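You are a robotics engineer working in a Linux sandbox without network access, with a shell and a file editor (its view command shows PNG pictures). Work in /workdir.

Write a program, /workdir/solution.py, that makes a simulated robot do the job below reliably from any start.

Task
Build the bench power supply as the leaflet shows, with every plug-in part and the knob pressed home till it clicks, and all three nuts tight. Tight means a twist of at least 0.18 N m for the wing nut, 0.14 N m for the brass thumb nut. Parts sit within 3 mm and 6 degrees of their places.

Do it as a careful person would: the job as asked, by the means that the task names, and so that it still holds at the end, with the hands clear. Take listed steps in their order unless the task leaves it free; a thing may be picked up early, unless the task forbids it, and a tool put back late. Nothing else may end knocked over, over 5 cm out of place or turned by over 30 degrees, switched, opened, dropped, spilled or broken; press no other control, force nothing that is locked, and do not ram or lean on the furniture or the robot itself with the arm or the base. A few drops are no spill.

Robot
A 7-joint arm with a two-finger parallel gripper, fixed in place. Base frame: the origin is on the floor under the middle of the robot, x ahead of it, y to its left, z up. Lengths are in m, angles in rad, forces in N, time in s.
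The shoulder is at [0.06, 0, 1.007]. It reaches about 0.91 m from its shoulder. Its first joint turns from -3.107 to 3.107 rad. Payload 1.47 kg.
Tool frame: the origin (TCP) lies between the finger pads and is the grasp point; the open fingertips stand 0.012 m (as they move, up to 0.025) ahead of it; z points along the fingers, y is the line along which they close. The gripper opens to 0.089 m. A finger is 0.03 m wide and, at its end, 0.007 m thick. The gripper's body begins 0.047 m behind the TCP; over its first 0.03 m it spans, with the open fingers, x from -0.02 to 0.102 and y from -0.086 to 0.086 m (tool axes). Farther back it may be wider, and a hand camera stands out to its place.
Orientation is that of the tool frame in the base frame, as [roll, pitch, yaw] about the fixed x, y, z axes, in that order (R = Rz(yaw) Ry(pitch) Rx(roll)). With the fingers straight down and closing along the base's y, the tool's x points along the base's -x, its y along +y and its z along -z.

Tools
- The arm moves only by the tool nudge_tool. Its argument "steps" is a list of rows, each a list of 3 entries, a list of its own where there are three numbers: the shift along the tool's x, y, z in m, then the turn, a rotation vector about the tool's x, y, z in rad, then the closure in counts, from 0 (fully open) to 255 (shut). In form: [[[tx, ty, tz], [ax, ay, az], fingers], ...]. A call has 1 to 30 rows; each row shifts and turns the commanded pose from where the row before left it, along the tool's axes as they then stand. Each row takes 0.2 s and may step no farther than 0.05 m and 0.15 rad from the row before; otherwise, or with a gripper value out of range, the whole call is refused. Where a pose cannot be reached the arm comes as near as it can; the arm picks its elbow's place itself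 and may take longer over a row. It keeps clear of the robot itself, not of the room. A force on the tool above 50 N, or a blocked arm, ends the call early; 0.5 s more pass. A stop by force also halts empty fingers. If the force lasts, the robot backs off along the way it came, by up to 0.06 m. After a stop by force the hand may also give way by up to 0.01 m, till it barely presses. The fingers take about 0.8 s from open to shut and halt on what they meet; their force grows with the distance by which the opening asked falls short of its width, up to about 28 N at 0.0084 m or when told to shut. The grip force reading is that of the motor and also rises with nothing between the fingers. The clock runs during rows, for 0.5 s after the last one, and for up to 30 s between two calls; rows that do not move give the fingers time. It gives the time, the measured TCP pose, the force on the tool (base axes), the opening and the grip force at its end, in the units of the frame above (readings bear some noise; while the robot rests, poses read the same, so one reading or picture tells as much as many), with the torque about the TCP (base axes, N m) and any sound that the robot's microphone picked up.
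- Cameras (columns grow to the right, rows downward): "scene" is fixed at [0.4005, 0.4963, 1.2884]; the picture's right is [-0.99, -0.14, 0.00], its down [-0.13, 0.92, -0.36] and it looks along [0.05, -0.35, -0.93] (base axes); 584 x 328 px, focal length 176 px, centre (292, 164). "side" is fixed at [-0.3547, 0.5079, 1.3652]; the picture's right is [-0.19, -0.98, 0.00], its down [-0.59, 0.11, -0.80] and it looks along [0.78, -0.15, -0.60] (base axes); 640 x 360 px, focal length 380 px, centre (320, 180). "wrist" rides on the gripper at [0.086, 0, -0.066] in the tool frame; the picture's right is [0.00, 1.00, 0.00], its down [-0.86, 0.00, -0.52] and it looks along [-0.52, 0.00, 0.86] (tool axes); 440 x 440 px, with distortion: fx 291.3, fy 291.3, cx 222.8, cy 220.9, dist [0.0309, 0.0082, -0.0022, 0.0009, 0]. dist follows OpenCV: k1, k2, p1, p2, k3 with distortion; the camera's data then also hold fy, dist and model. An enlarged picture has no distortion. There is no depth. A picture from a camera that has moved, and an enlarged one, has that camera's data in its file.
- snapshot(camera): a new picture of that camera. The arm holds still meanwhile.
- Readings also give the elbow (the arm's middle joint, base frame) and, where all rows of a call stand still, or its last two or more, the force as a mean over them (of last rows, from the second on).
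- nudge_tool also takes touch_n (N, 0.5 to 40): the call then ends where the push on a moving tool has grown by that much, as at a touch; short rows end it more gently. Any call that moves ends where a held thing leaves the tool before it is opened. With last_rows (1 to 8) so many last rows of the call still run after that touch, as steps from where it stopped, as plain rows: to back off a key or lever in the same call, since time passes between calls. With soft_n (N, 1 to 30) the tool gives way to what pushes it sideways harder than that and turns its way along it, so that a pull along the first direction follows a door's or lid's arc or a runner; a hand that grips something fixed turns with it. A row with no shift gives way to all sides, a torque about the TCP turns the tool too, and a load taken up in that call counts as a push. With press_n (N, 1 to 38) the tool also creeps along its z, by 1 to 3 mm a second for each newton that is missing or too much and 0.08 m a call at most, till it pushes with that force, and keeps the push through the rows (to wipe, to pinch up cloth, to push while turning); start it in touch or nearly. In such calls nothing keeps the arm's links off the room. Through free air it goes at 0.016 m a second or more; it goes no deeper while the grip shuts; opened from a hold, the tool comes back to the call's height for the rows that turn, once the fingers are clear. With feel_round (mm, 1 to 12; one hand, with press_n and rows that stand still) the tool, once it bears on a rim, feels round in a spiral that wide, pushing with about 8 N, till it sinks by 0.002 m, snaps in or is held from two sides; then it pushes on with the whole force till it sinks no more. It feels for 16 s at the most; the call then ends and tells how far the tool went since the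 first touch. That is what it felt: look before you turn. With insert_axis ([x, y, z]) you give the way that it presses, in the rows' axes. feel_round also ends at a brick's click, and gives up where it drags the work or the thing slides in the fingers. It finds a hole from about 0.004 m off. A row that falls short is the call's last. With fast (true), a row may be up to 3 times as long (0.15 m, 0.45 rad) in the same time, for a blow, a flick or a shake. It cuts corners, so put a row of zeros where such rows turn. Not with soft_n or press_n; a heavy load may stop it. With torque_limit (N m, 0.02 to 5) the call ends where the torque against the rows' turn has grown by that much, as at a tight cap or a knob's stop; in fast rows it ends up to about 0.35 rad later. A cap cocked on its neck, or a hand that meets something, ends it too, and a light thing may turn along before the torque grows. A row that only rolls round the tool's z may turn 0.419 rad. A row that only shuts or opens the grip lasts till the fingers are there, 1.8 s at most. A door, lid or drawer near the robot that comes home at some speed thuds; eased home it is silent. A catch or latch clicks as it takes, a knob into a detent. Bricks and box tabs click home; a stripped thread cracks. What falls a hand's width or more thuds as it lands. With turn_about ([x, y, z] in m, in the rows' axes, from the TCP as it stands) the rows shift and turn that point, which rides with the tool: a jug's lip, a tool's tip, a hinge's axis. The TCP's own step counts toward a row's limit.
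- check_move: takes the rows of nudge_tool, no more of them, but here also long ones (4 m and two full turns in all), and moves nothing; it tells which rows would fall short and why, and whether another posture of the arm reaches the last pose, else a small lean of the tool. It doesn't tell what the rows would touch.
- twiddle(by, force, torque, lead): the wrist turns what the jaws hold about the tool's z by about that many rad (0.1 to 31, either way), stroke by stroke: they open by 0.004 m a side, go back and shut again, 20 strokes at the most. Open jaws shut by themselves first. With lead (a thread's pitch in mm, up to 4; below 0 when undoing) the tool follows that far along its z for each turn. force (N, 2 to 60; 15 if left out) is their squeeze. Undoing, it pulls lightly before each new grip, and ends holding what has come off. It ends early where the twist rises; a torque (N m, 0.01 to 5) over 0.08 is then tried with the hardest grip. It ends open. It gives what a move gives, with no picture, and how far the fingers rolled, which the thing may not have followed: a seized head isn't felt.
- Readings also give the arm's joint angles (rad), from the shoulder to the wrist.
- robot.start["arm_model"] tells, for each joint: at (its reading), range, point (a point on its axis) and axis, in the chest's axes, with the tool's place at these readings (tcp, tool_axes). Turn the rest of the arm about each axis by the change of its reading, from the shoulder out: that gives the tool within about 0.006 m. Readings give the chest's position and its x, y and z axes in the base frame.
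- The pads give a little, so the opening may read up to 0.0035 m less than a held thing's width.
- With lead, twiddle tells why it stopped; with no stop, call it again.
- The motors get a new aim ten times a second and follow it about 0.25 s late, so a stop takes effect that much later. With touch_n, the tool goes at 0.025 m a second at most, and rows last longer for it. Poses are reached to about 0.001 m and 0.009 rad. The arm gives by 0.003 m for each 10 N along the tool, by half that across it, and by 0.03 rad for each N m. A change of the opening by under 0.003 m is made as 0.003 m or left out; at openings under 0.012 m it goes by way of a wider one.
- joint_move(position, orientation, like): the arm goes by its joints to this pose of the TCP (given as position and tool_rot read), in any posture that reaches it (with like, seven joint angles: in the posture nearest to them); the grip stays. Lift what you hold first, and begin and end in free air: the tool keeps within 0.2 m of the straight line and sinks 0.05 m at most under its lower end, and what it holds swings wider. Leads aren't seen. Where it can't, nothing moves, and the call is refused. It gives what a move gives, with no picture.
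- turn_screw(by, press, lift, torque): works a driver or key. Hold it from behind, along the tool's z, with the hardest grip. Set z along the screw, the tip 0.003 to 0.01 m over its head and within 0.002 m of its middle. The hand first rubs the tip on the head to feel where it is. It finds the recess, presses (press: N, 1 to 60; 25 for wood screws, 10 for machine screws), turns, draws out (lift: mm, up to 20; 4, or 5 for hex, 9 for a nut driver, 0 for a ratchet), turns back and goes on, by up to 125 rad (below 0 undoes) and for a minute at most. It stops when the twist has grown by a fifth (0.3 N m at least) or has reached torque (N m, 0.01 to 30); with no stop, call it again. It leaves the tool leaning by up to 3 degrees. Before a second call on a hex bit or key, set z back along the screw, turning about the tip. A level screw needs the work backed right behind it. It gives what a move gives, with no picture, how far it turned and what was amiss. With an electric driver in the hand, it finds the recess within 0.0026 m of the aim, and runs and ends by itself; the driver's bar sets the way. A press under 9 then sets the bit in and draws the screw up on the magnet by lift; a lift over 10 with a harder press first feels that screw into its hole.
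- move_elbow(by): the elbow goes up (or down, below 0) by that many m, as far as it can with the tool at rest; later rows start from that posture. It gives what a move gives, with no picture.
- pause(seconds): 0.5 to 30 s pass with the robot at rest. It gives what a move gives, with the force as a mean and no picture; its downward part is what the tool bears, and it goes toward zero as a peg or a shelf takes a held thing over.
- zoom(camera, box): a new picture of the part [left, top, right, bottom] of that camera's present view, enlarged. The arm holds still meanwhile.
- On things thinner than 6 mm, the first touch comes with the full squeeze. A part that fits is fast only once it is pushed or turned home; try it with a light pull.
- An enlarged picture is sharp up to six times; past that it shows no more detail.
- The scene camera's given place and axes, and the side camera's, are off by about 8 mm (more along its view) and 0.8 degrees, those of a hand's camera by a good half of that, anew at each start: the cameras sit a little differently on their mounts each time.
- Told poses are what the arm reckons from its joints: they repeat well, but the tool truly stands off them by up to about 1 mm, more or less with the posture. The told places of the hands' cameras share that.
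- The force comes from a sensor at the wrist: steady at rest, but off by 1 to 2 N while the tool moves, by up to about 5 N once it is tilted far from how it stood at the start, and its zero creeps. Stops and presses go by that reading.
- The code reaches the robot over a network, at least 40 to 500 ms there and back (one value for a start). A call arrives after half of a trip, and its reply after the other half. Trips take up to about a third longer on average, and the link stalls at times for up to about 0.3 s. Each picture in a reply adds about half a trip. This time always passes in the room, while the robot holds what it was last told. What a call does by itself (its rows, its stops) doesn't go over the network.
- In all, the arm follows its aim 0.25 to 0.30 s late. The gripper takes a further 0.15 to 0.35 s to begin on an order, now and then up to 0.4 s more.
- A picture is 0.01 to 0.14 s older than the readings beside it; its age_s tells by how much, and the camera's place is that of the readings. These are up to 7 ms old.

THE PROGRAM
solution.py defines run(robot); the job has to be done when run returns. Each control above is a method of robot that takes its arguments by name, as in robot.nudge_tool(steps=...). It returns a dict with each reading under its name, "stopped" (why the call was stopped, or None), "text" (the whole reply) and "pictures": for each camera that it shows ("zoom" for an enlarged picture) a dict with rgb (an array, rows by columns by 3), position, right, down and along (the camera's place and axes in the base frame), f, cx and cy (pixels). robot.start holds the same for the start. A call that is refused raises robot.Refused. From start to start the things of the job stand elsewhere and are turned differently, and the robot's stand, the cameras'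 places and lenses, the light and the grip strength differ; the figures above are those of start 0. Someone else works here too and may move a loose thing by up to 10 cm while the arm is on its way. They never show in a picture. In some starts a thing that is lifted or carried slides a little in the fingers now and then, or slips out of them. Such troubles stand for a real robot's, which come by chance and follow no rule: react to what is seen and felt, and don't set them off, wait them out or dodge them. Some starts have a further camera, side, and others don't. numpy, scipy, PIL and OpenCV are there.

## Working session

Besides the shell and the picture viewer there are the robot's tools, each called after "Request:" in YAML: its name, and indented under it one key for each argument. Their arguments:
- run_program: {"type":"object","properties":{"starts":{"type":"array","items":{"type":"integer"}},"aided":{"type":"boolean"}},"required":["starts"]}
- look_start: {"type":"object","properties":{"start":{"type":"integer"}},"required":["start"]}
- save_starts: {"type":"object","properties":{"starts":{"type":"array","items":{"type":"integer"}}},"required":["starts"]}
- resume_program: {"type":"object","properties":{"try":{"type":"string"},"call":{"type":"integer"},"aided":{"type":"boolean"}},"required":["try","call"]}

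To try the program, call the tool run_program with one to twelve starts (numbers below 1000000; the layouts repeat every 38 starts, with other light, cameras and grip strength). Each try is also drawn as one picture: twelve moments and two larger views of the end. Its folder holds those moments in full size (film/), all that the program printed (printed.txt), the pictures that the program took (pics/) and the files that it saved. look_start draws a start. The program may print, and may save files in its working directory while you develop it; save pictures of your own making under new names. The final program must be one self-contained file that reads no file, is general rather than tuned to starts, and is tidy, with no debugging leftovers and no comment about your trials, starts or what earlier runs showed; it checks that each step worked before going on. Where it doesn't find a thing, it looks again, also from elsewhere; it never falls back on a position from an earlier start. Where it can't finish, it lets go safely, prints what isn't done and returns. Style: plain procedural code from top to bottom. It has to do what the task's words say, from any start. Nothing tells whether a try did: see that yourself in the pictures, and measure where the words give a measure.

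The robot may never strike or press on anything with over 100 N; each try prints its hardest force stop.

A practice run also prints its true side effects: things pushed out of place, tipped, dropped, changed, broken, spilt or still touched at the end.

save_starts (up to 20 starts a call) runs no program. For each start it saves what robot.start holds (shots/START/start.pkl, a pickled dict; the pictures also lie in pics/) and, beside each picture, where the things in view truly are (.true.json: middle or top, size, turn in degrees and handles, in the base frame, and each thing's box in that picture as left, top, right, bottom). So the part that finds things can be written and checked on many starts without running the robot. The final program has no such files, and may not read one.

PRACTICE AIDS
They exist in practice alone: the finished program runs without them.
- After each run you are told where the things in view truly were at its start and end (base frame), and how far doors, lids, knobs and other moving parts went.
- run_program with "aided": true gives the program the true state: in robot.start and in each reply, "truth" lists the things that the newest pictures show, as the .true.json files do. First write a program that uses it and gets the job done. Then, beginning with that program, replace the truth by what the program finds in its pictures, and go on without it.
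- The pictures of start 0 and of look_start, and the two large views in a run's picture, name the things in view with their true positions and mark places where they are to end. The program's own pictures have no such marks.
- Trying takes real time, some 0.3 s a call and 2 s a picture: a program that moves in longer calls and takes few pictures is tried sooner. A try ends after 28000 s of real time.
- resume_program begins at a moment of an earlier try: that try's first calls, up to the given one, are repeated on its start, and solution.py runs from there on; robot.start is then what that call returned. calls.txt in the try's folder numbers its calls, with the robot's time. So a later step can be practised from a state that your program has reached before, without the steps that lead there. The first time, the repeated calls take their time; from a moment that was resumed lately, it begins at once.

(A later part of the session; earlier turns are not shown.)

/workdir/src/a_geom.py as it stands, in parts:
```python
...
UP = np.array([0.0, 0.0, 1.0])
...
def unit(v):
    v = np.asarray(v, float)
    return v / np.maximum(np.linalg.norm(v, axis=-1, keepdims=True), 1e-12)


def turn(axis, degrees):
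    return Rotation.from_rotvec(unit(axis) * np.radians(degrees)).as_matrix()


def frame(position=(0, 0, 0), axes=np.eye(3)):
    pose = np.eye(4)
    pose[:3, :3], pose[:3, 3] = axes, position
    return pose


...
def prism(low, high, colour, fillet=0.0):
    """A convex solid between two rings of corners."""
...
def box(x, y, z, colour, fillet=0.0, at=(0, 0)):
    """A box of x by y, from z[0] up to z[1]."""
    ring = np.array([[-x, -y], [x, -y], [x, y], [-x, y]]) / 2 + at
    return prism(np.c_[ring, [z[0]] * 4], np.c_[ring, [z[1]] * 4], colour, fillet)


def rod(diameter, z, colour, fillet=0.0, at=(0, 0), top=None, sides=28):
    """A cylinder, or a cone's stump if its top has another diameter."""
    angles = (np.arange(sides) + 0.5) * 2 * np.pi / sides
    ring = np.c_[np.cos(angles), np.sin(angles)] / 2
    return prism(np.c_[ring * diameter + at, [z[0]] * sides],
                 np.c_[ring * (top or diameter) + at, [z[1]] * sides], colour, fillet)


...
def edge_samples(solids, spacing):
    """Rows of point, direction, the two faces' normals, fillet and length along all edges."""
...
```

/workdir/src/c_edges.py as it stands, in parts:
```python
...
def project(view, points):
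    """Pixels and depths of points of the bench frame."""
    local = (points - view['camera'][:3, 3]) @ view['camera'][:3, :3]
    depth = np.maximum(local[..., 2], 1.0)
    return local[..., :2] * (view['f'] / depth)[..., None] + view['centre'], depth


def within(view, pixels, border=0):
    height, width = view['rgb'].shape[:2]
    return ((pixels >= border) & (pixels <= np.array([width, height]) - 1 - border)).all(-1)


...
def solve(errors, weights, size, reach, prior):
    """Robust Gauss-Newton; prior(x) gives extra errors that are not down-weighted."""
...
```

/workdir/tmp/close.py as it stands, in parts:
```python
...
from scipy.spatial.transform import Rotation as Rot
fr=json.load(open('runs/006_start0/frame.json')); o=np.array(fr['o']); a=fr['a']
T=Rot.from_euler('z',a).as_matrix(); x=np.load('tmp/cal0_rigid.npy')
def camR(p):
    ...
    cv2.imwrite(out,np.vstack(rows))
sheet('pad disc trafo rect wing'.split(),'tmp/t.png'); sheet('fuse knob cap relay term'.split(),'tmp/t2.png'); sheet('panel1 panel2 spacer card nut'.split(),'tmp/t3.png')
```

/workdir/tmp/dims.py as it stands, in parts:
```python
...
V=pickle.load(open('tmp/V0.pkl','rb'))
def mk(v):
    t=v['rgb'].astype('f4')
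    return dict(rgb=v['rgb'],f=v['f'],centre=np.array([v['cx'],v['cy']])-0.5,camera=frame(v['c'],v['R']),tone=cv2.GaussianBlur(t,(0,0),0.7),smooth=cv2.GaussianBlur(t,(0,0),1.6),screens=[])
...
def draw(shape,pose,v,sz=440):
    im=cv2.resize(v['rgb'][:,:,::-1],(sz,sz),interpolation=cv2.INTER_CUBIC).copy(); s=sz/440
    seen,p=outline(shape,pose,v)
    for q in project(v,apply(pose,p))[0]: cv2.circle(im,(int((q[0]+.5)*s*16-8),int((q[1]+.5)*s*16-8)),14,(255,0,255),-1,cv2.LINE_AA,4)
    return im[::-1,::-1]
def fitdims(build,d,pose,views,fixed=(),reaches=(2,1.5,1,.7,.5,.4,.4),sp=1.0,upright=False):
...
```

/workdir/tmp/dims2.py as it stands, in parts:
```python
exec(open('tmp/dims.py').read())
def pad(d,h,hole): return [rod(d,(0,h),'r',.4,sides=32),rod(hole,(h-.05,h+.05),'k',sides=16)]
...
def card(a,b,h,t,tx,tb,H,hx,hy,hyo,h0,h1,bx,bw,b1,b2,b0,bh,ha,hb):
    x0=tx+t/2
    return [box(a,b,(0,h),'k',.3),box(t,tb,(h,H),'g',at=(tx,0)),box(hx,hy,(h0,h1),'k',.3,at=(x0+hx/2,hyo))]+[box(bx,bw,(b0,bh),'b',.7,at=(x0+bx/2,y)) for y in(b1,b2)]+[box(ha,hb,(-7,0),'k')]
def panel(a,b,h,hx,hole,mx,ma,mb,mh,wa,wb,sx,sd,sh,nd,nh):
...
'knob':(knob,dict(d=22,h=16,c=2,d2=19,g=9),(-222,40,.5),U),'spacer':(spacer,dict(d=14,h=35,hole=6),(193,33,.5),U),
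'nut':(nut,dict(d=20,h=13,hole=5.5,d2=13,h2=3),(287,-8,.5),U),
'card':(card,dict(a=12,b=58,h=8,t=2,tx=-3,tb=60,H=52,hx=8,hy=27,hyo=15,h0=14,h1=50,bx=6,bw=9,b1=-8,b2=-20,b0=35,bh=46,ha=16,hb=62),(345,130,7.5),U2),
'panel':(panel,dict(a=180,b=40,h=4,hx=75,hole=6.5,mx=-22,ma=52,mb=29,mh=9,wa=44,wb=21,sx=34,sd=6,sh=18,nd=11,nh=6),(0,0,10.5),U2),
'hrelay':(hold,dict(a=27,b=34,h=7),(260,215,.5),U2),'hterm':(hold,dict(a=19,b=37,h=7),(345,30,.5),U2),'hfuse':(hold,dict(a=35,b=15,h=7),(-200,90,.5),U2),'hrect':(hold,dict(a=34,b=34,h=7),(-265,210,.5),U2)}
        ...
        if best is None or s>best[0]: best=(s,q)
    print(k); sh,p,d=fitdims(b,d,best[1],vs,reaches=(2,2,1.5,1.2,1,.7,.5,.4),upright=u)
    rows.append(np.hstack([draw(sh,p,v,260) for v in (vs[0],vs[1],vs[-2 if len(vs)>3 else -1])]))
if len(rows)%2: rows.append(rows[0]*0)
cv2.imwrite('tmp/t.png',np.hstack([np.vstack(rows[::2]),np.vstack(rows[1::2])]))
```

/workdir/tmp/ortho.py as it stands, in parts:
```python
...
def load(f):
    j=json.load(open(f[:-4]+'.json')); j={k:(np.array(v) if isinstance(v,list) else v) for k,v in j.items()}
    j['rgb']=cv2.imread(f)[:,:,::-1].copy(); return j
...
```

View /workdir/tmp/t.png

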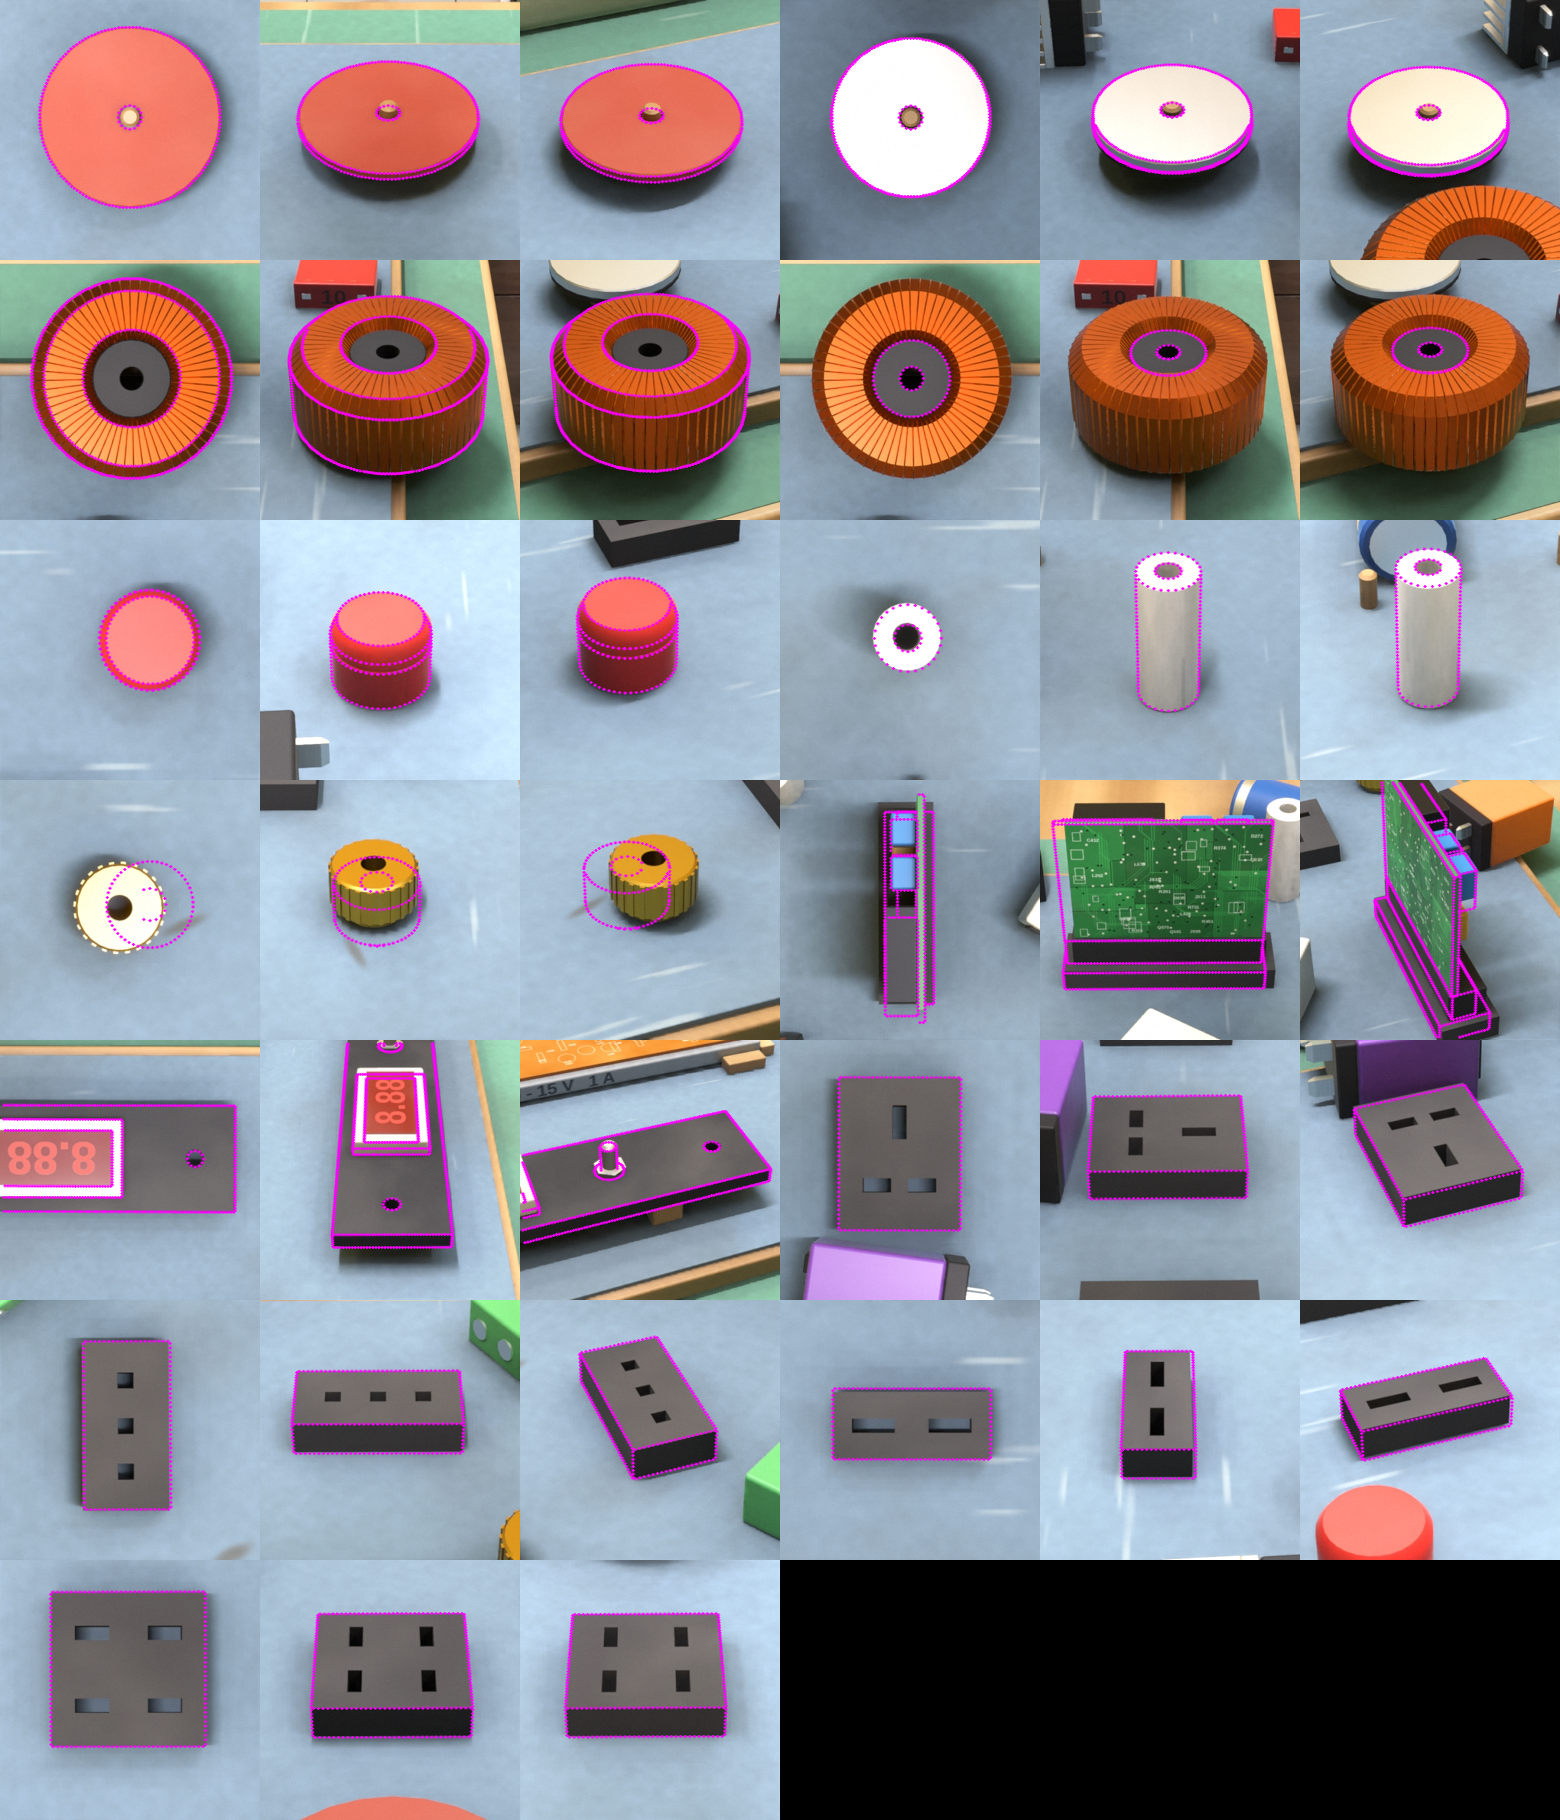

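```bash
cd /workdir
sed -i "s/dict(d=20,h=13,hole=5.5,d2=13,h2=3),(287,-8,.5)/dict(d=20,h=13,hole=5.5,d2=13,h2=3),(296,-3,.5)/; s/dict(a=12,b=58,h=8,t=2,tx=-3,tb=60,H=52,hx=8,hy=27,hyo=15,h0=14,h1=50,bx=6,bw=9,b1=-8,b2=-20,b0=35,bh=46,ha=16,hb=62),(345,130,7.5)/dict(a=10,b=60,h=10,t=2,tx=-3,tb=60,H=52,hx=9,hy=26,hyo=14,h0=14,h1=48,bx=7,bw=9,b1=-8,b2=-20,b0=35,bh=47,ha=16,hb=66),(344,130,8.5)/; s/box(ha,hb,(-7,0)/box(ha,hb,(-8,0)/; s/a=180,b=40,h=4,/a=180,b=40,h=5,/;s/nd=11,nh=6/nd=11,nh=7/; s/draw(sh,p,v,260)/draw(sh,p,v,400)/; s/^if len(rows)%2.*//; s/np.hstack(\[np.vstack(rows\[::2\]),np.vstack(rows\[1::2\])\])/np.vstack(rows)/; s/reaches=(2,2,1.5,1.2,1,.7,.5,.4),upright=u/reaches=(1.5,1.5,1.2,1,.7,.5,.4),upright=u,sp=2.0/" tmp/dims2.py && python3 tmp/dims2.py nut card panel
cat > tmp/dims3.py <<'E'
exec(open('tmp/dims.py').read())
vs=[mk(v) for v in V['board'][:4]+V['board'][48:52]]
ims=[]
xs=np.arange(-140,140,.25); ys=np.arange(260,60,-.25); X,Y=np.meshgrid(xs,ys)
out=np.zeros(X.shape+(3,),'u1')
for v in vs[4:]:
    px=project(v,np.stack([X,Y,X*0+25],-1))[0]; m=within(v,px); out[m]=cv2.remap(v['rgb'][:,:,::-1].copy(),px.astype('f4'),None,cv2.INTER_CUBIC)[m]
for k in range(-140,140,20): out[::5,int((k+140)*4)]=(255,0,0); cv2.putText(out,str(k),(int((k+140)*4),12),0,.45,(0,0,0))
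for k in range(80,260,20): out[int((260-k)*4),::5]=(255,0,0); cv2.putText(out,str(k),(0,int((260-k)*4)),0,.45,(0,0,0))
cv2.imwrite('tmp/t2.png',out)
E
python3 tmp/dims3.py
```

```text
nut
{'d': 20.04, 'h': 12.42, 'hole': 5.62, 'd2': 12.65, 'h2': 2.98} pos [295.81  -2.63   0.97] z [ 0. -0.  1.] sup [435. 499.]
card
{'a': 9.94, 'b': 59.98, 'h': 9.71, 't': 2.02, 'tx': -3.18, 'tb': 57.92, 'H': 51.99, 'hx': 8.99, 'hy': 25.91, 'hyo': 14.28, 'h0': 14.0, 'h1': 46.52, 'bx': 7.33, 'bw': 9.07, 'b1': -8.21, 'b2': -20.42, 'b0': 35.49, 'bh': 46.75, 'ha': 15.95, 'hb': 66.11} pos [343.96 130.52   8.49] z [0. 0. 1.] sup [1298. 1548.]
panel
{'a': 180.16, 'b': 39.79, 'h': 5.95, 'hx': 75.16, 'hole': 6.34, 'mx': -22.26, 'ma': 51.5, 'mb': 28.99, 'mh': 9.21, 'wa': 43.22, 'wb': 20.55, 'sx': 34.14, 'sd': 5.97, 'sh': 17.11, 'nd': 11.6, 'nh': 7.88} pos [-0.18  0.35 10.53] z [-0.001  0.     1.   ] sup [3552. 4906.]
```

View /workdir/tmp/t.png

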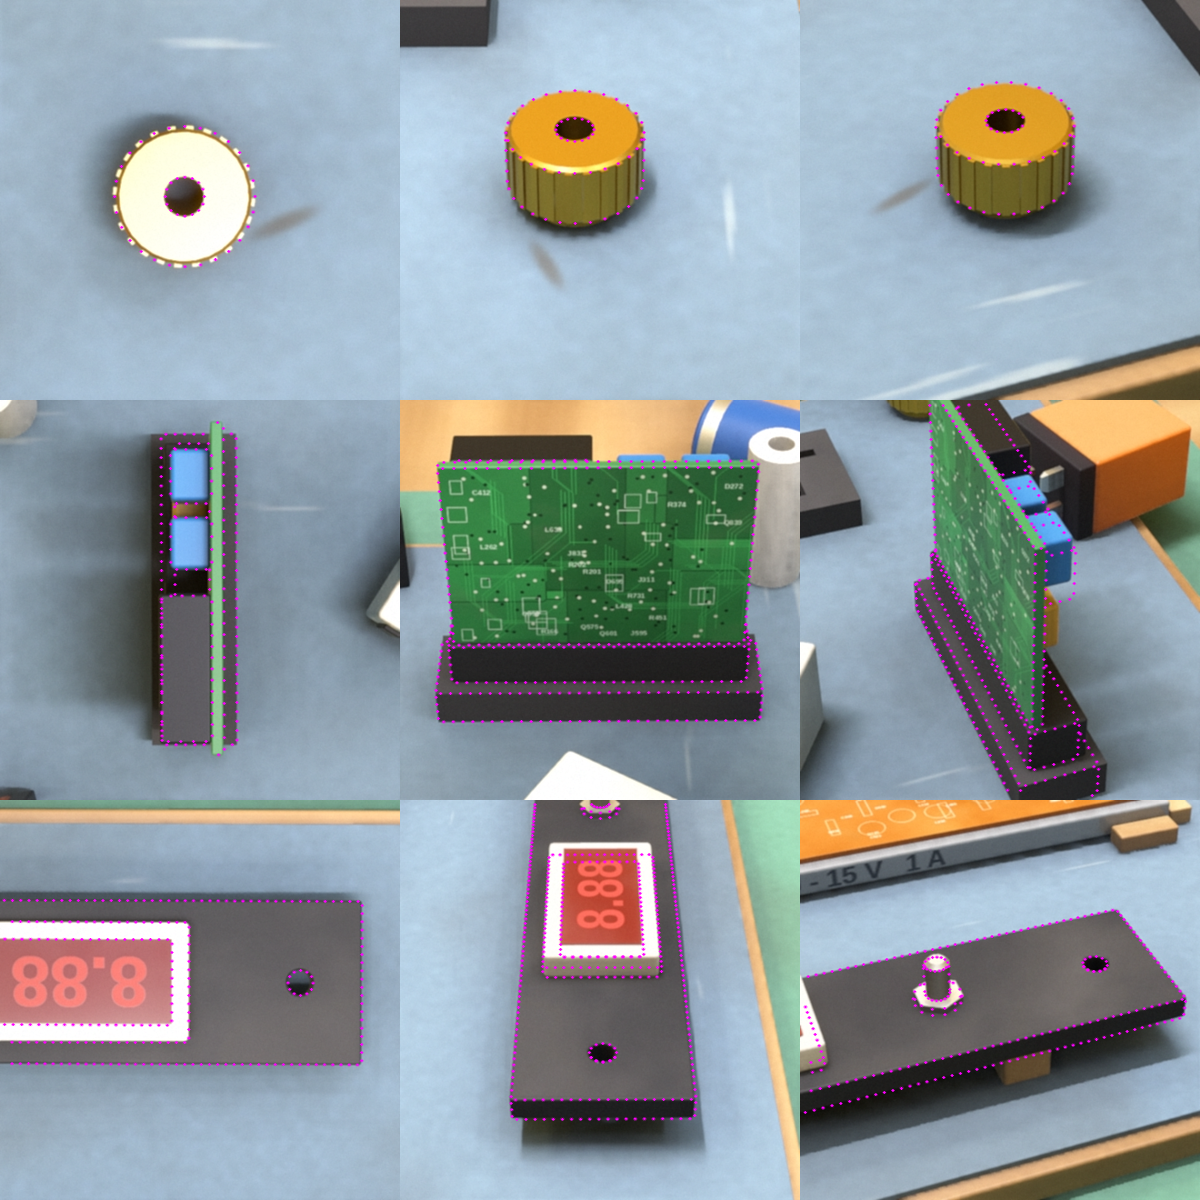

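View /workdir/tmp/t2.png

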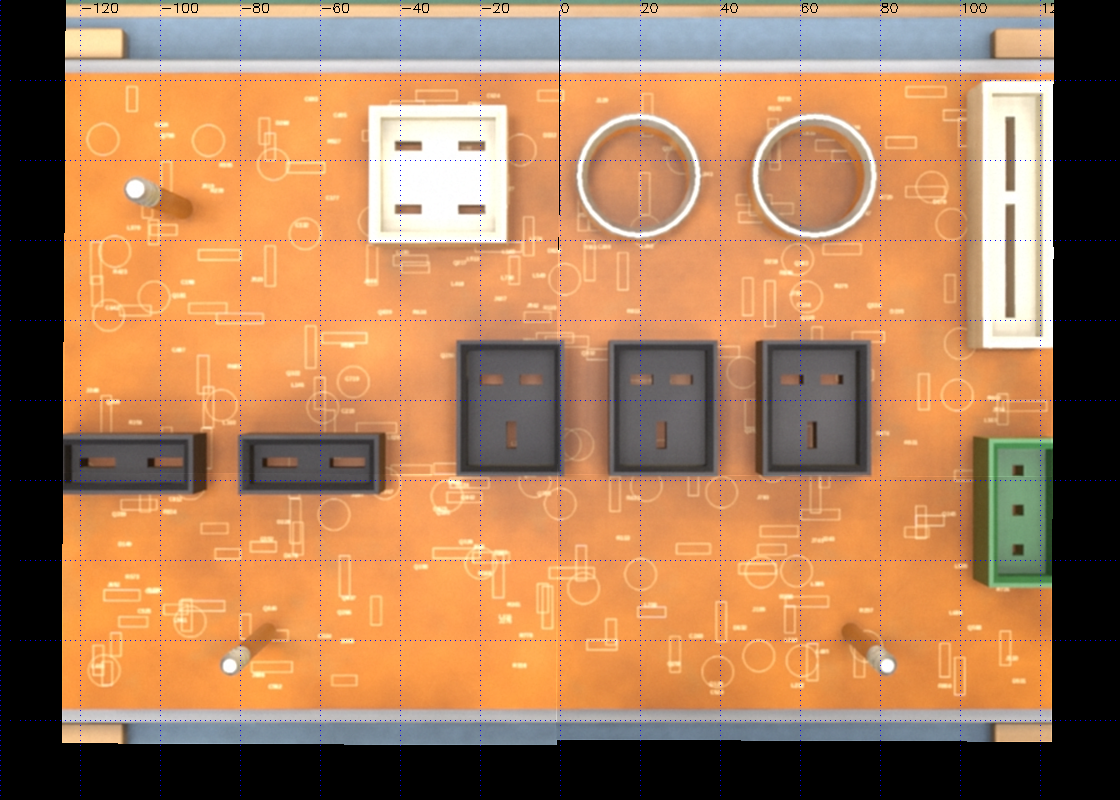

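```bash
cd /workdir
cat > tmp/dims4.py <<'E'
exec(open('tmp/dims.py').read())
def panel(a,b,h0,h,hx,hole,mx,ma,mb,mh,wa,wb,sx,sd,sh,nd,nh):
    return [box(a,b,(h0,h),'k'),box(ma,mb,(h,mh),'w',.5,at=(mx,0)),box(wa,wb,(mh,mh+.05),'r',at=(mx,0)),rod(sd,(nh,sh),'s',.7,at=(sx,0),sides=16),rod(nd,(h,nh),'s',at=(sx,0),sides=12)]+[rod(hole,(h-.05,h+.05),'k',at=(s*hx,0),sides=12) for s in(-1,1)]
vs=[mk(v) for v in V['panel1']+V['panel2']]
sh,p,d=fitdims(panel,dict(a=180,b=40,h0=2,h=6,hx=75,hole=6.3,mx=-22,ma=52,mb=29,mh=11,wa=44,wb=21,sx=34,sd=6,sh=17.5,nd=11.6,nh=8),frame((0,.3,10.5)),vs,sp=2,upright=[.3,.3,1000,1000,1000,3])
ims=[draw(sh,p,vs[3],400)]
def board(a,b,h,ca,cb,ch,rx,ry,rp,ra,rb,rh,fx,fp,fy,fa,fb,fh,qx,qy,qa,qh,cx,cp,cy,cd,ci,cz,kx,ky,ka,kb,kh,tx,ty,ta,tb,th,sx,sy,sd,sh,wx,wy,wd,wh):
    return ([box(a,b,(ch,h),'o',at=(0,0)),box(ca,cb,(0,ch),'s')]+[box(ra,rb,(h,rh),'k',at=(rx+i*rp,ry)) for i in range(3)]+[box(fa,fb,(h,fh),'k',at=(fx+i*fp,fy)) for i in range(2)]
     +[box(qa,qa,(h,qh),'w',at=(qx,qy)),box(ka,kb,(h,kh),'w',at=(kx,ky)),box(ta,tb,(h,th),'g',at=(tx,ty))]+[rod(cd,(h,cz),'s',at=(cx+i*cp,cy)) for i in range(2)]+[rod(ci,(cz,cz+.05),'s',at=(cx+i*cp,cy)) for i in range(2)]
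     +[rod(sd,(h,sh),'s',1.,at=(s*sx,sy),sides=12) for s in(-1,1)]+[rod(wd,(h,wh),'s',1.,at=(wx,wy),sides=12)])
vs=[mk(v) for i,v in enumerate(V['board'][:44]) ]
d=dict(a=256,b=164,h=12,ca=260,cb=168,ch=10,rx=-12,ry=-2,rp=38,ra=26.5,rb=33.5,rh=25,fx=-107,fp=44,fy=-16,fa=34.5,fb=14.5,fh=25,qx=-30,qy=56,qa=33.5,qh=25,cx=20,cp=44,cy=56,cd=30.5,ci=27,cz=24,kx=116,ky=46,ka=15.5,kb=65.5,kh=26,tx=116,ty=-28,ta=18.5,tb=36.5,th=25,sx=75,sy=-60,sd=5,sh=59,wx=-95,wy=50,wd=5.5,wh=57)
sh,p,d=fitdims(board,d,frame((0,160.3,.5)),vs,sp=3,reaches=(2.5,2,2,1.5,1.2,1,.7,.5),upright=[.3,.3,1000,1000,1000,3])
ims+=[draw(sh,p,vs[i],400) for i in (4,5,6,7,17,19,22)]
cv2.imwrite('tmp/t.png',np.vstack([np.hstack(ims[:4]),np.hstack(ims[4:])]))
E
time python3 tmp/dims4.py
```

```text
{'a': 180.32, 'b': 39.83, 'h0': 0.61, 'h': 6.01, 'hx': 75.19, 'hole': 6.35, 'mx': -22.0, 'ma': 51.91, 'mb': 27.98, 'mh': 13.21, 'wa': 44.14, 'wb': 19.73, 'sx': 34.19, 'sd': 5.97, 'sh': 17.15, 'nd': 11.67, 'nh': 7.93} pos [-0.24  0.33 10.5 ] z [-0.001 -0.     1.   ] sup [3957. 4819.]
{'a': 262.04, 'b': 167.04, 'h': 12.07, 'ca': 262.3, 'cb': 167.2, 'ch': 11.74, 'rx': -12.11, 'ry': -2.6, 'rp': 38.06, 'ra': 26.78, 'rb': 33.77, 'rh': 27.99, 'fx': -108.19, 'fp': 46.06, 'fy': -16.64, 'fa': 34.79, 'fb': 14.77, 'fh': 27.96, 'qx': -30.14, 'qy': 55.45, 'qa': 34.04, 'qh': 28.41, 'cx': 19.88, 'cp': 44.05, 'cy': 55.45, 'cd': 31.19, 'ci': 28.68, 'cz': 24.28, 'kx': 115.69, 'ky': 45.89, 'ka': 16.27, 'kb': 66.15, 'kh': 26.87, 'tx': 115.57, 'ty': -28.65, 'ta': 17.82, 'tb': 36.89, 'th': 27.95, 'sx': 75.02, 'sy': -60.65, 'sd': 4.72, 'sh': 58.84, 'wx': -97.11, 'wy': 48.37, 'wd': 5.85, 'wh': 56.85} pos [ -0.23 160.87   0.5 ] z [0.    0.003 1.   ] sup [32216. 38820.]
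real	0m15.723s
user	0m17.085s
sys	0m0.376s
```

View /workdir/tmp/t.png

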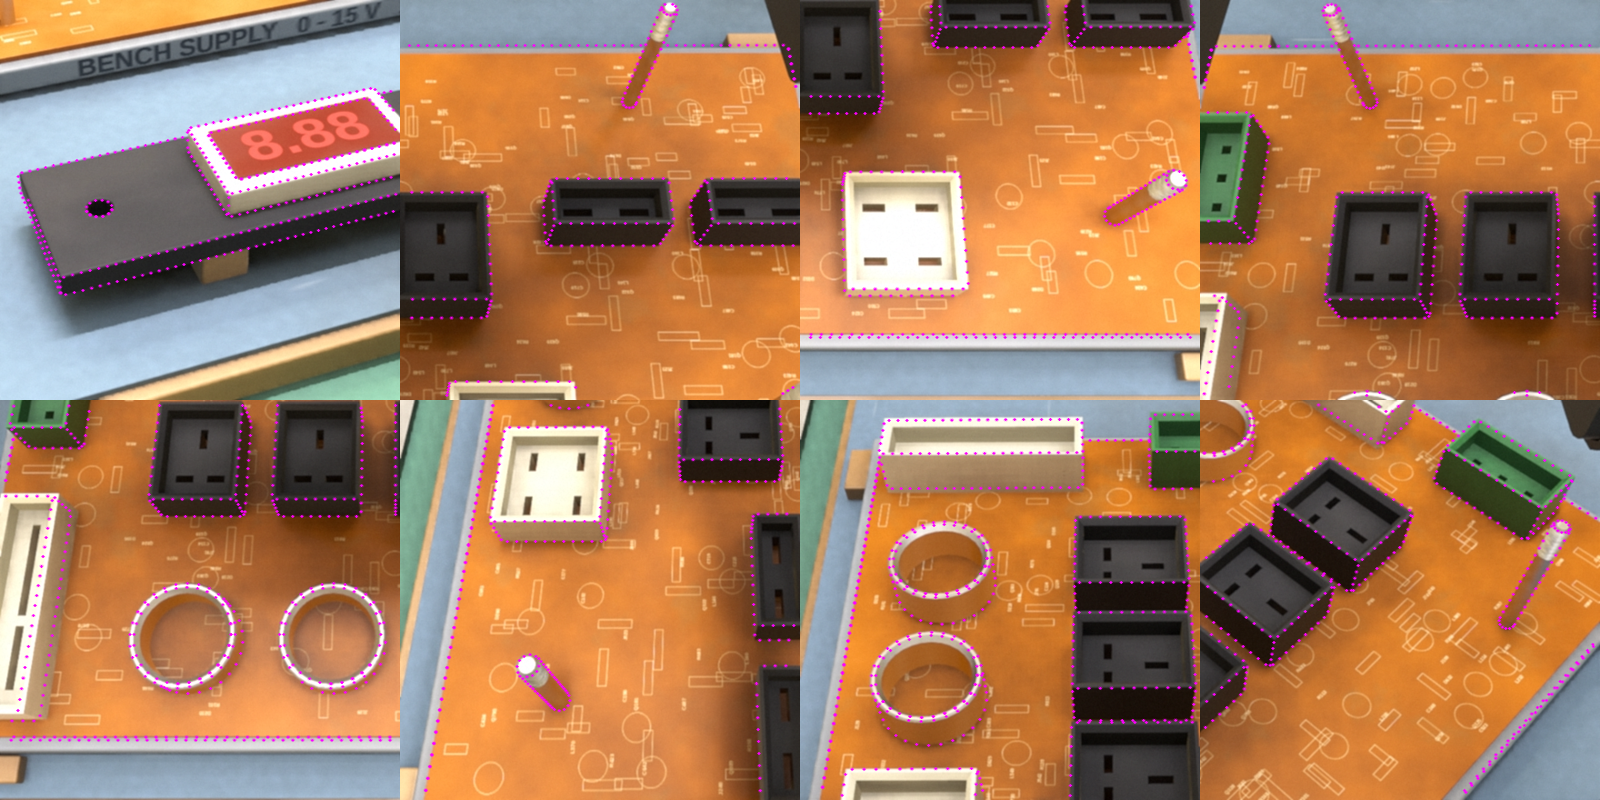

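```bash
cd /workdir
cat > tmp/dims5.py <<'E'
exec(open('tmp/dims.py').read())
sys.path.insert(0,'tmp'); from ortho import load,glob,json
fr=json.load(open('runs/006_start0/frame.json')); o=np.array(fr['o']); T=turn(UP,np.degrees(fr['a'])); x=np.load('tmp/cal0_rigid.npy')
def conv(p,cal=1):
    R=np.array([p['right'],p['down'],p['along']]).T; u,_,v=np.linalg.svd(R); R=u@v; c=p['position']+R@x[:3]*cal; R=R@Rotation.from_rotvec(x[3:6]*cal).as_matrix()
    return mk(dict(rgb=p['rgb'],f=p['f'],cx=p['cx'],cy=p['cy'],R=T.T@R,c=T.T@(c-o)*1000-[0,0,.5*cal]))
def board(a,b,ca,cb,ch,c0,kh,kx,ky,ka,kb,bx,by,ba,bb,bh,ex,ey):
    return [box(a,b,(ch,12),'o',at=(0,160)),box(ca,cb,(c0,ch),'s',at=(0,160)),box(ka,kb,(12,kh),'w',at=(kx,ky))]+[box(ba,bb,(0,bh),'w',at=(s*bx,160+t*by)) for s in(-1,1) for t in(-1,1)]+[box(bb,ba,(0,bh),'w',at=(s*ex,160+t*ey)) for s in(-1,1) for t in(-1,1)]
vs=[mk({**v,'c':v['c']-[0,0,.5]}) for v in V['board']]+[conv(load(f)) for f in sorted(glob.glob('runs/004_start0/pics/*zoom.png'))]
fitdims(board,dict(a=260,b=164,ca=266,cb=170,ch=10,c0=0,kh=28,kx=116,ky=206,ka=16,kb=66,bx=124,by=90,ba=20,bb=8,bh=6,ex=138,ey=76),frame(),vs,sp=3,reaches=(2,1.5,1.2,1,.7),upright=[1000]*6)
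vs=[conv(load(f)) for f in sorted(glob.glob('runs/005_start0/pics/*zoom.png'))]+[mk({**v,'c':v['c']-[0,0,.5]}) for k in('cap','wing','trafo','term','fuse') for v in V[k]]
def plate(a,b,y,a2,b2,px,qx,py,ph,pd):
    return [box(a,b,(-11,-1),'o',at=(0,y)),box(a2,b2,(-1,0),'s',at=(0,y))]+[rod(pd,(0,ph),'w',.7,at=(xx,py),sides=8) for xx in(px,qx)]
fitdims(plate,dict(a=790,b=305,y=110,a2=784,b2=299,px=186,qx=240,py=70,ph=10,pd=4.6),frame(),vs,sp=3,reaches=(4,3,2,1.5,1.2,1,.7),upright=[1000]*6)
ims=[]
env=[box(790,305,(-11,0),'o',at=(0,110)),prism([(-212,280,-11),(212,280,-11),(212,284,-11),(-212,284,-11)],[(-212,440,290),(212,440,290),(212,444,290),(-212,444,290)],'w'),
 box(300,220,(-11,80),'g',at=(380,390)),box(220,230,(-11,80),'g',at=(-330,410)),box(1300,620,(-30,-11),'g',at=(205,245)),box(450,600,(-400,100),'g',at=(640,-400))]
for f in ('shots/0/pics/000_side.png','shots/0/pics/000_scene.png'):
    v=conv(load(f),0); im=cv2.resize(v['rgb'][:,:,::-1],None,fx=1.8,fy=1.8,interpolation=cv2.INTER_CUBIC).copy()
    for q in project(v,edge_samples(env,10)[:,:3])[0]:
        if abs(q).max()<2000: cv2.circle(im,(int(q[0]*1.8),int(q[1]*1.8)),1,(255,0,255),-1)
    ims.append(cv2.copyMakeBorder(im,0,0,0,1152-im.shape[1],0))
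cv2.imwrite('tmp/t.png',np.vstack(ims))
E
time python3 tmp/dims5.py
```

```text
{'a': 261.87, 'b': 165.42, 'ca': 262.57, 'cb': 169.04, 'ch': 11.14, 'c0': 10.58, 'kh': 28.32, 'kx': 116.02, 'ky': 206.32, 'ka': 13.89, 'kb': 65.9, 'bx': 124.24, 'by': 88.95, 'ba': 19.71, 'bb': 7.09, 'bh': 5.78, 'ex': 140.11, 'ey': 76.56} pos [-0.  0. -0.] z [ 0.002 -0.     1.   ] sup [ 9597. 19211.]
{'a': 791.96, 'b': 305.42, 'y': 108.72, 'a2': 791.6, 'b2': 298.98, 'px': 187.05, 'qx': 241.34, 'py': 68.56, 'ph': 9.67, 'pd': 0.09} pos [-0. -0.  0.] z [ 0.    -0.006  1.   ] sup [3983. 6479.]
real	0m6.401s
user	0m6.356s
sys	0m0.680s
```

View /workdir/tmp/t.png

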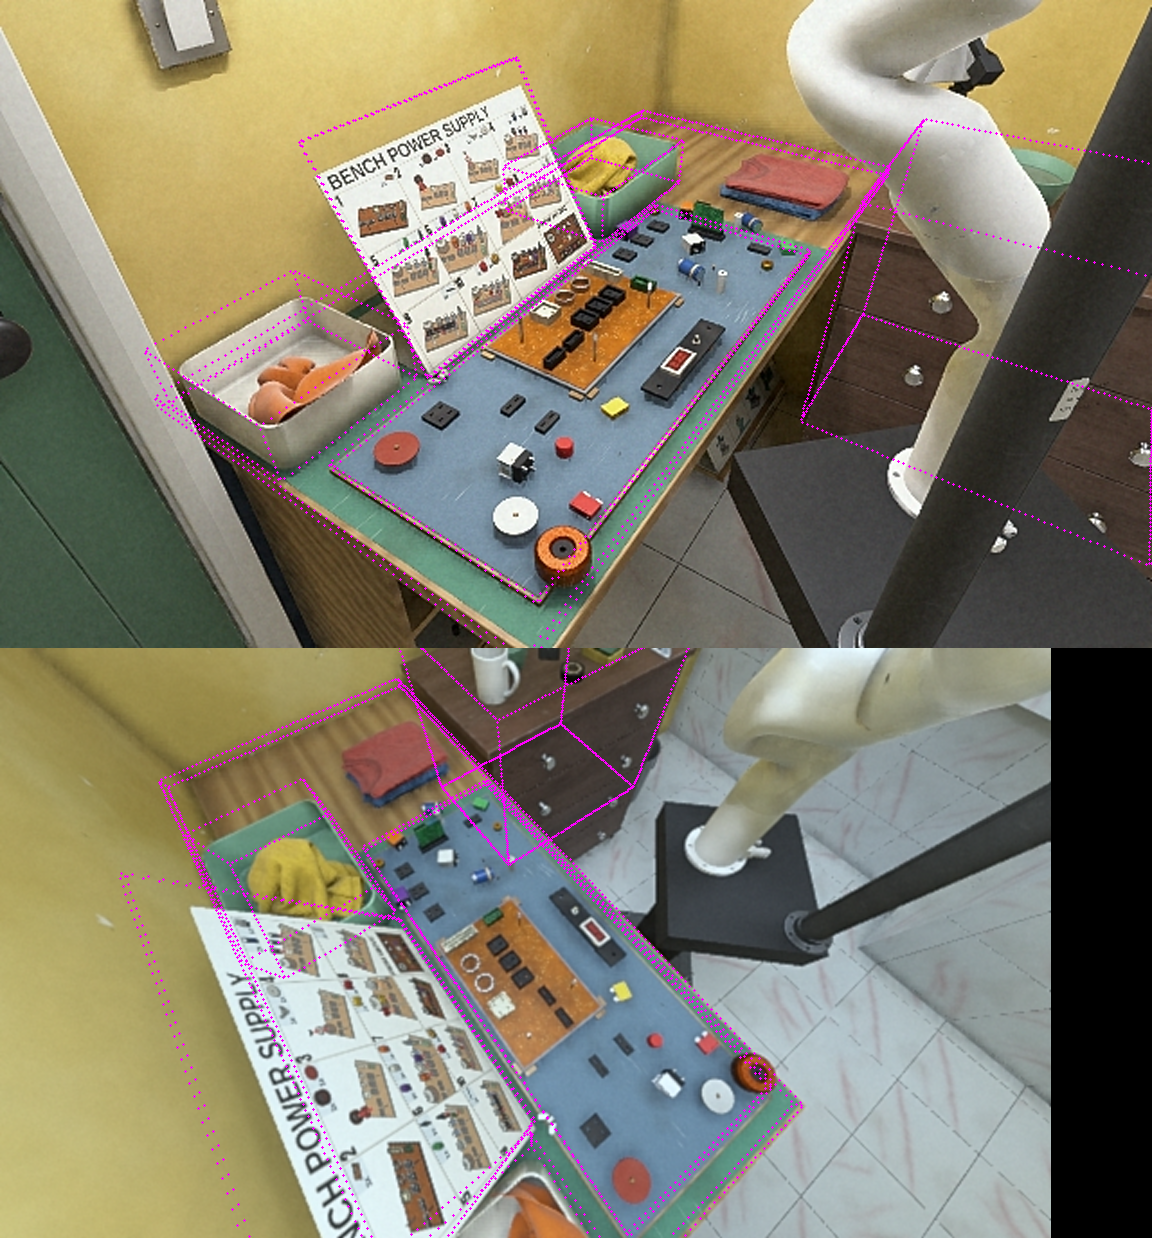

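```bash
cd /workdir && cat > tmp/tri.py <<'E'
src=open('tmp/dims5.py').read().split('def board')[0]; exec(src)
A=conv(load('shots/0/pics/000_side.png'),0);B=conv(load('shots/0/pics/000_scene.png'),0)
def ray(v,p): return v['camera'][:3,3],unit(v['camera'][:3,:3]@np.r_[(np.array(p)/1.8-v['centre'])/v['f'],1])
def tri(a,b):
    M=0;r=0
    for c,d in (ray(A,a),ray(B,(b[0],b[1]-648))): P=np.eye(3)-np.outer(d,d); M=M+P; r=r+P@c
    return np.round(np.linalg.solve(M,r))
def at(v,p,k,val): c,d=ray(v,p); return np.round(c+d*(val-c[k])/d[k])
print('leaf TR',tri((519,86),(191,907)),'TL',at(A,(316,178),0,-212))
print('bin',tri((680,143),(310,801)),tri((603,197),(376,900)),'left bin',at(A,(283,440),1,297),at(A,(398,352),1,297))
print('dresser',tri((846,228),(489,757)),at(B,(402,12),1,-95),at(B,(685,2),0,430))
print('cloth',tri((722,178),(343,757)),tri((808,205),(449,772)),tri((850,180),(413,722)),tri((722,190),(362,800)))
print('mug',at(B,(490,55),2,50),'wall',at(A,(657,112),2,-11),'pole',at(B,(805,930-648),2,-11),at(B,(718,852-648),2,-11), 'shoulder',T.T@(np.array([.06,0,1.007])-o)*1000)
E
python3 tmp/tri.py
```

```text
leaf TR [185. 423. 253.] TL [-212.  426.  247.]
bin [501. 285.  73.] [218. 283.  78.] left bin [-421.  297.   40.] [-241.  297.   47.]
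dresser [428. -80.  32.] [861. -95.  20.] [ 430. -713.   29.]
cloth [582. 196.  22.] [460.   6.  29.] [680. -17.   3.] [550. 199. -22.]
mug [ 536. -159.   50.] wall [867. 518. -11.] pole [-266. -319.  -11.] [ -49. -324.  -11.] shoulder [ -27.57716447 -347.18942956  256.        ]
```

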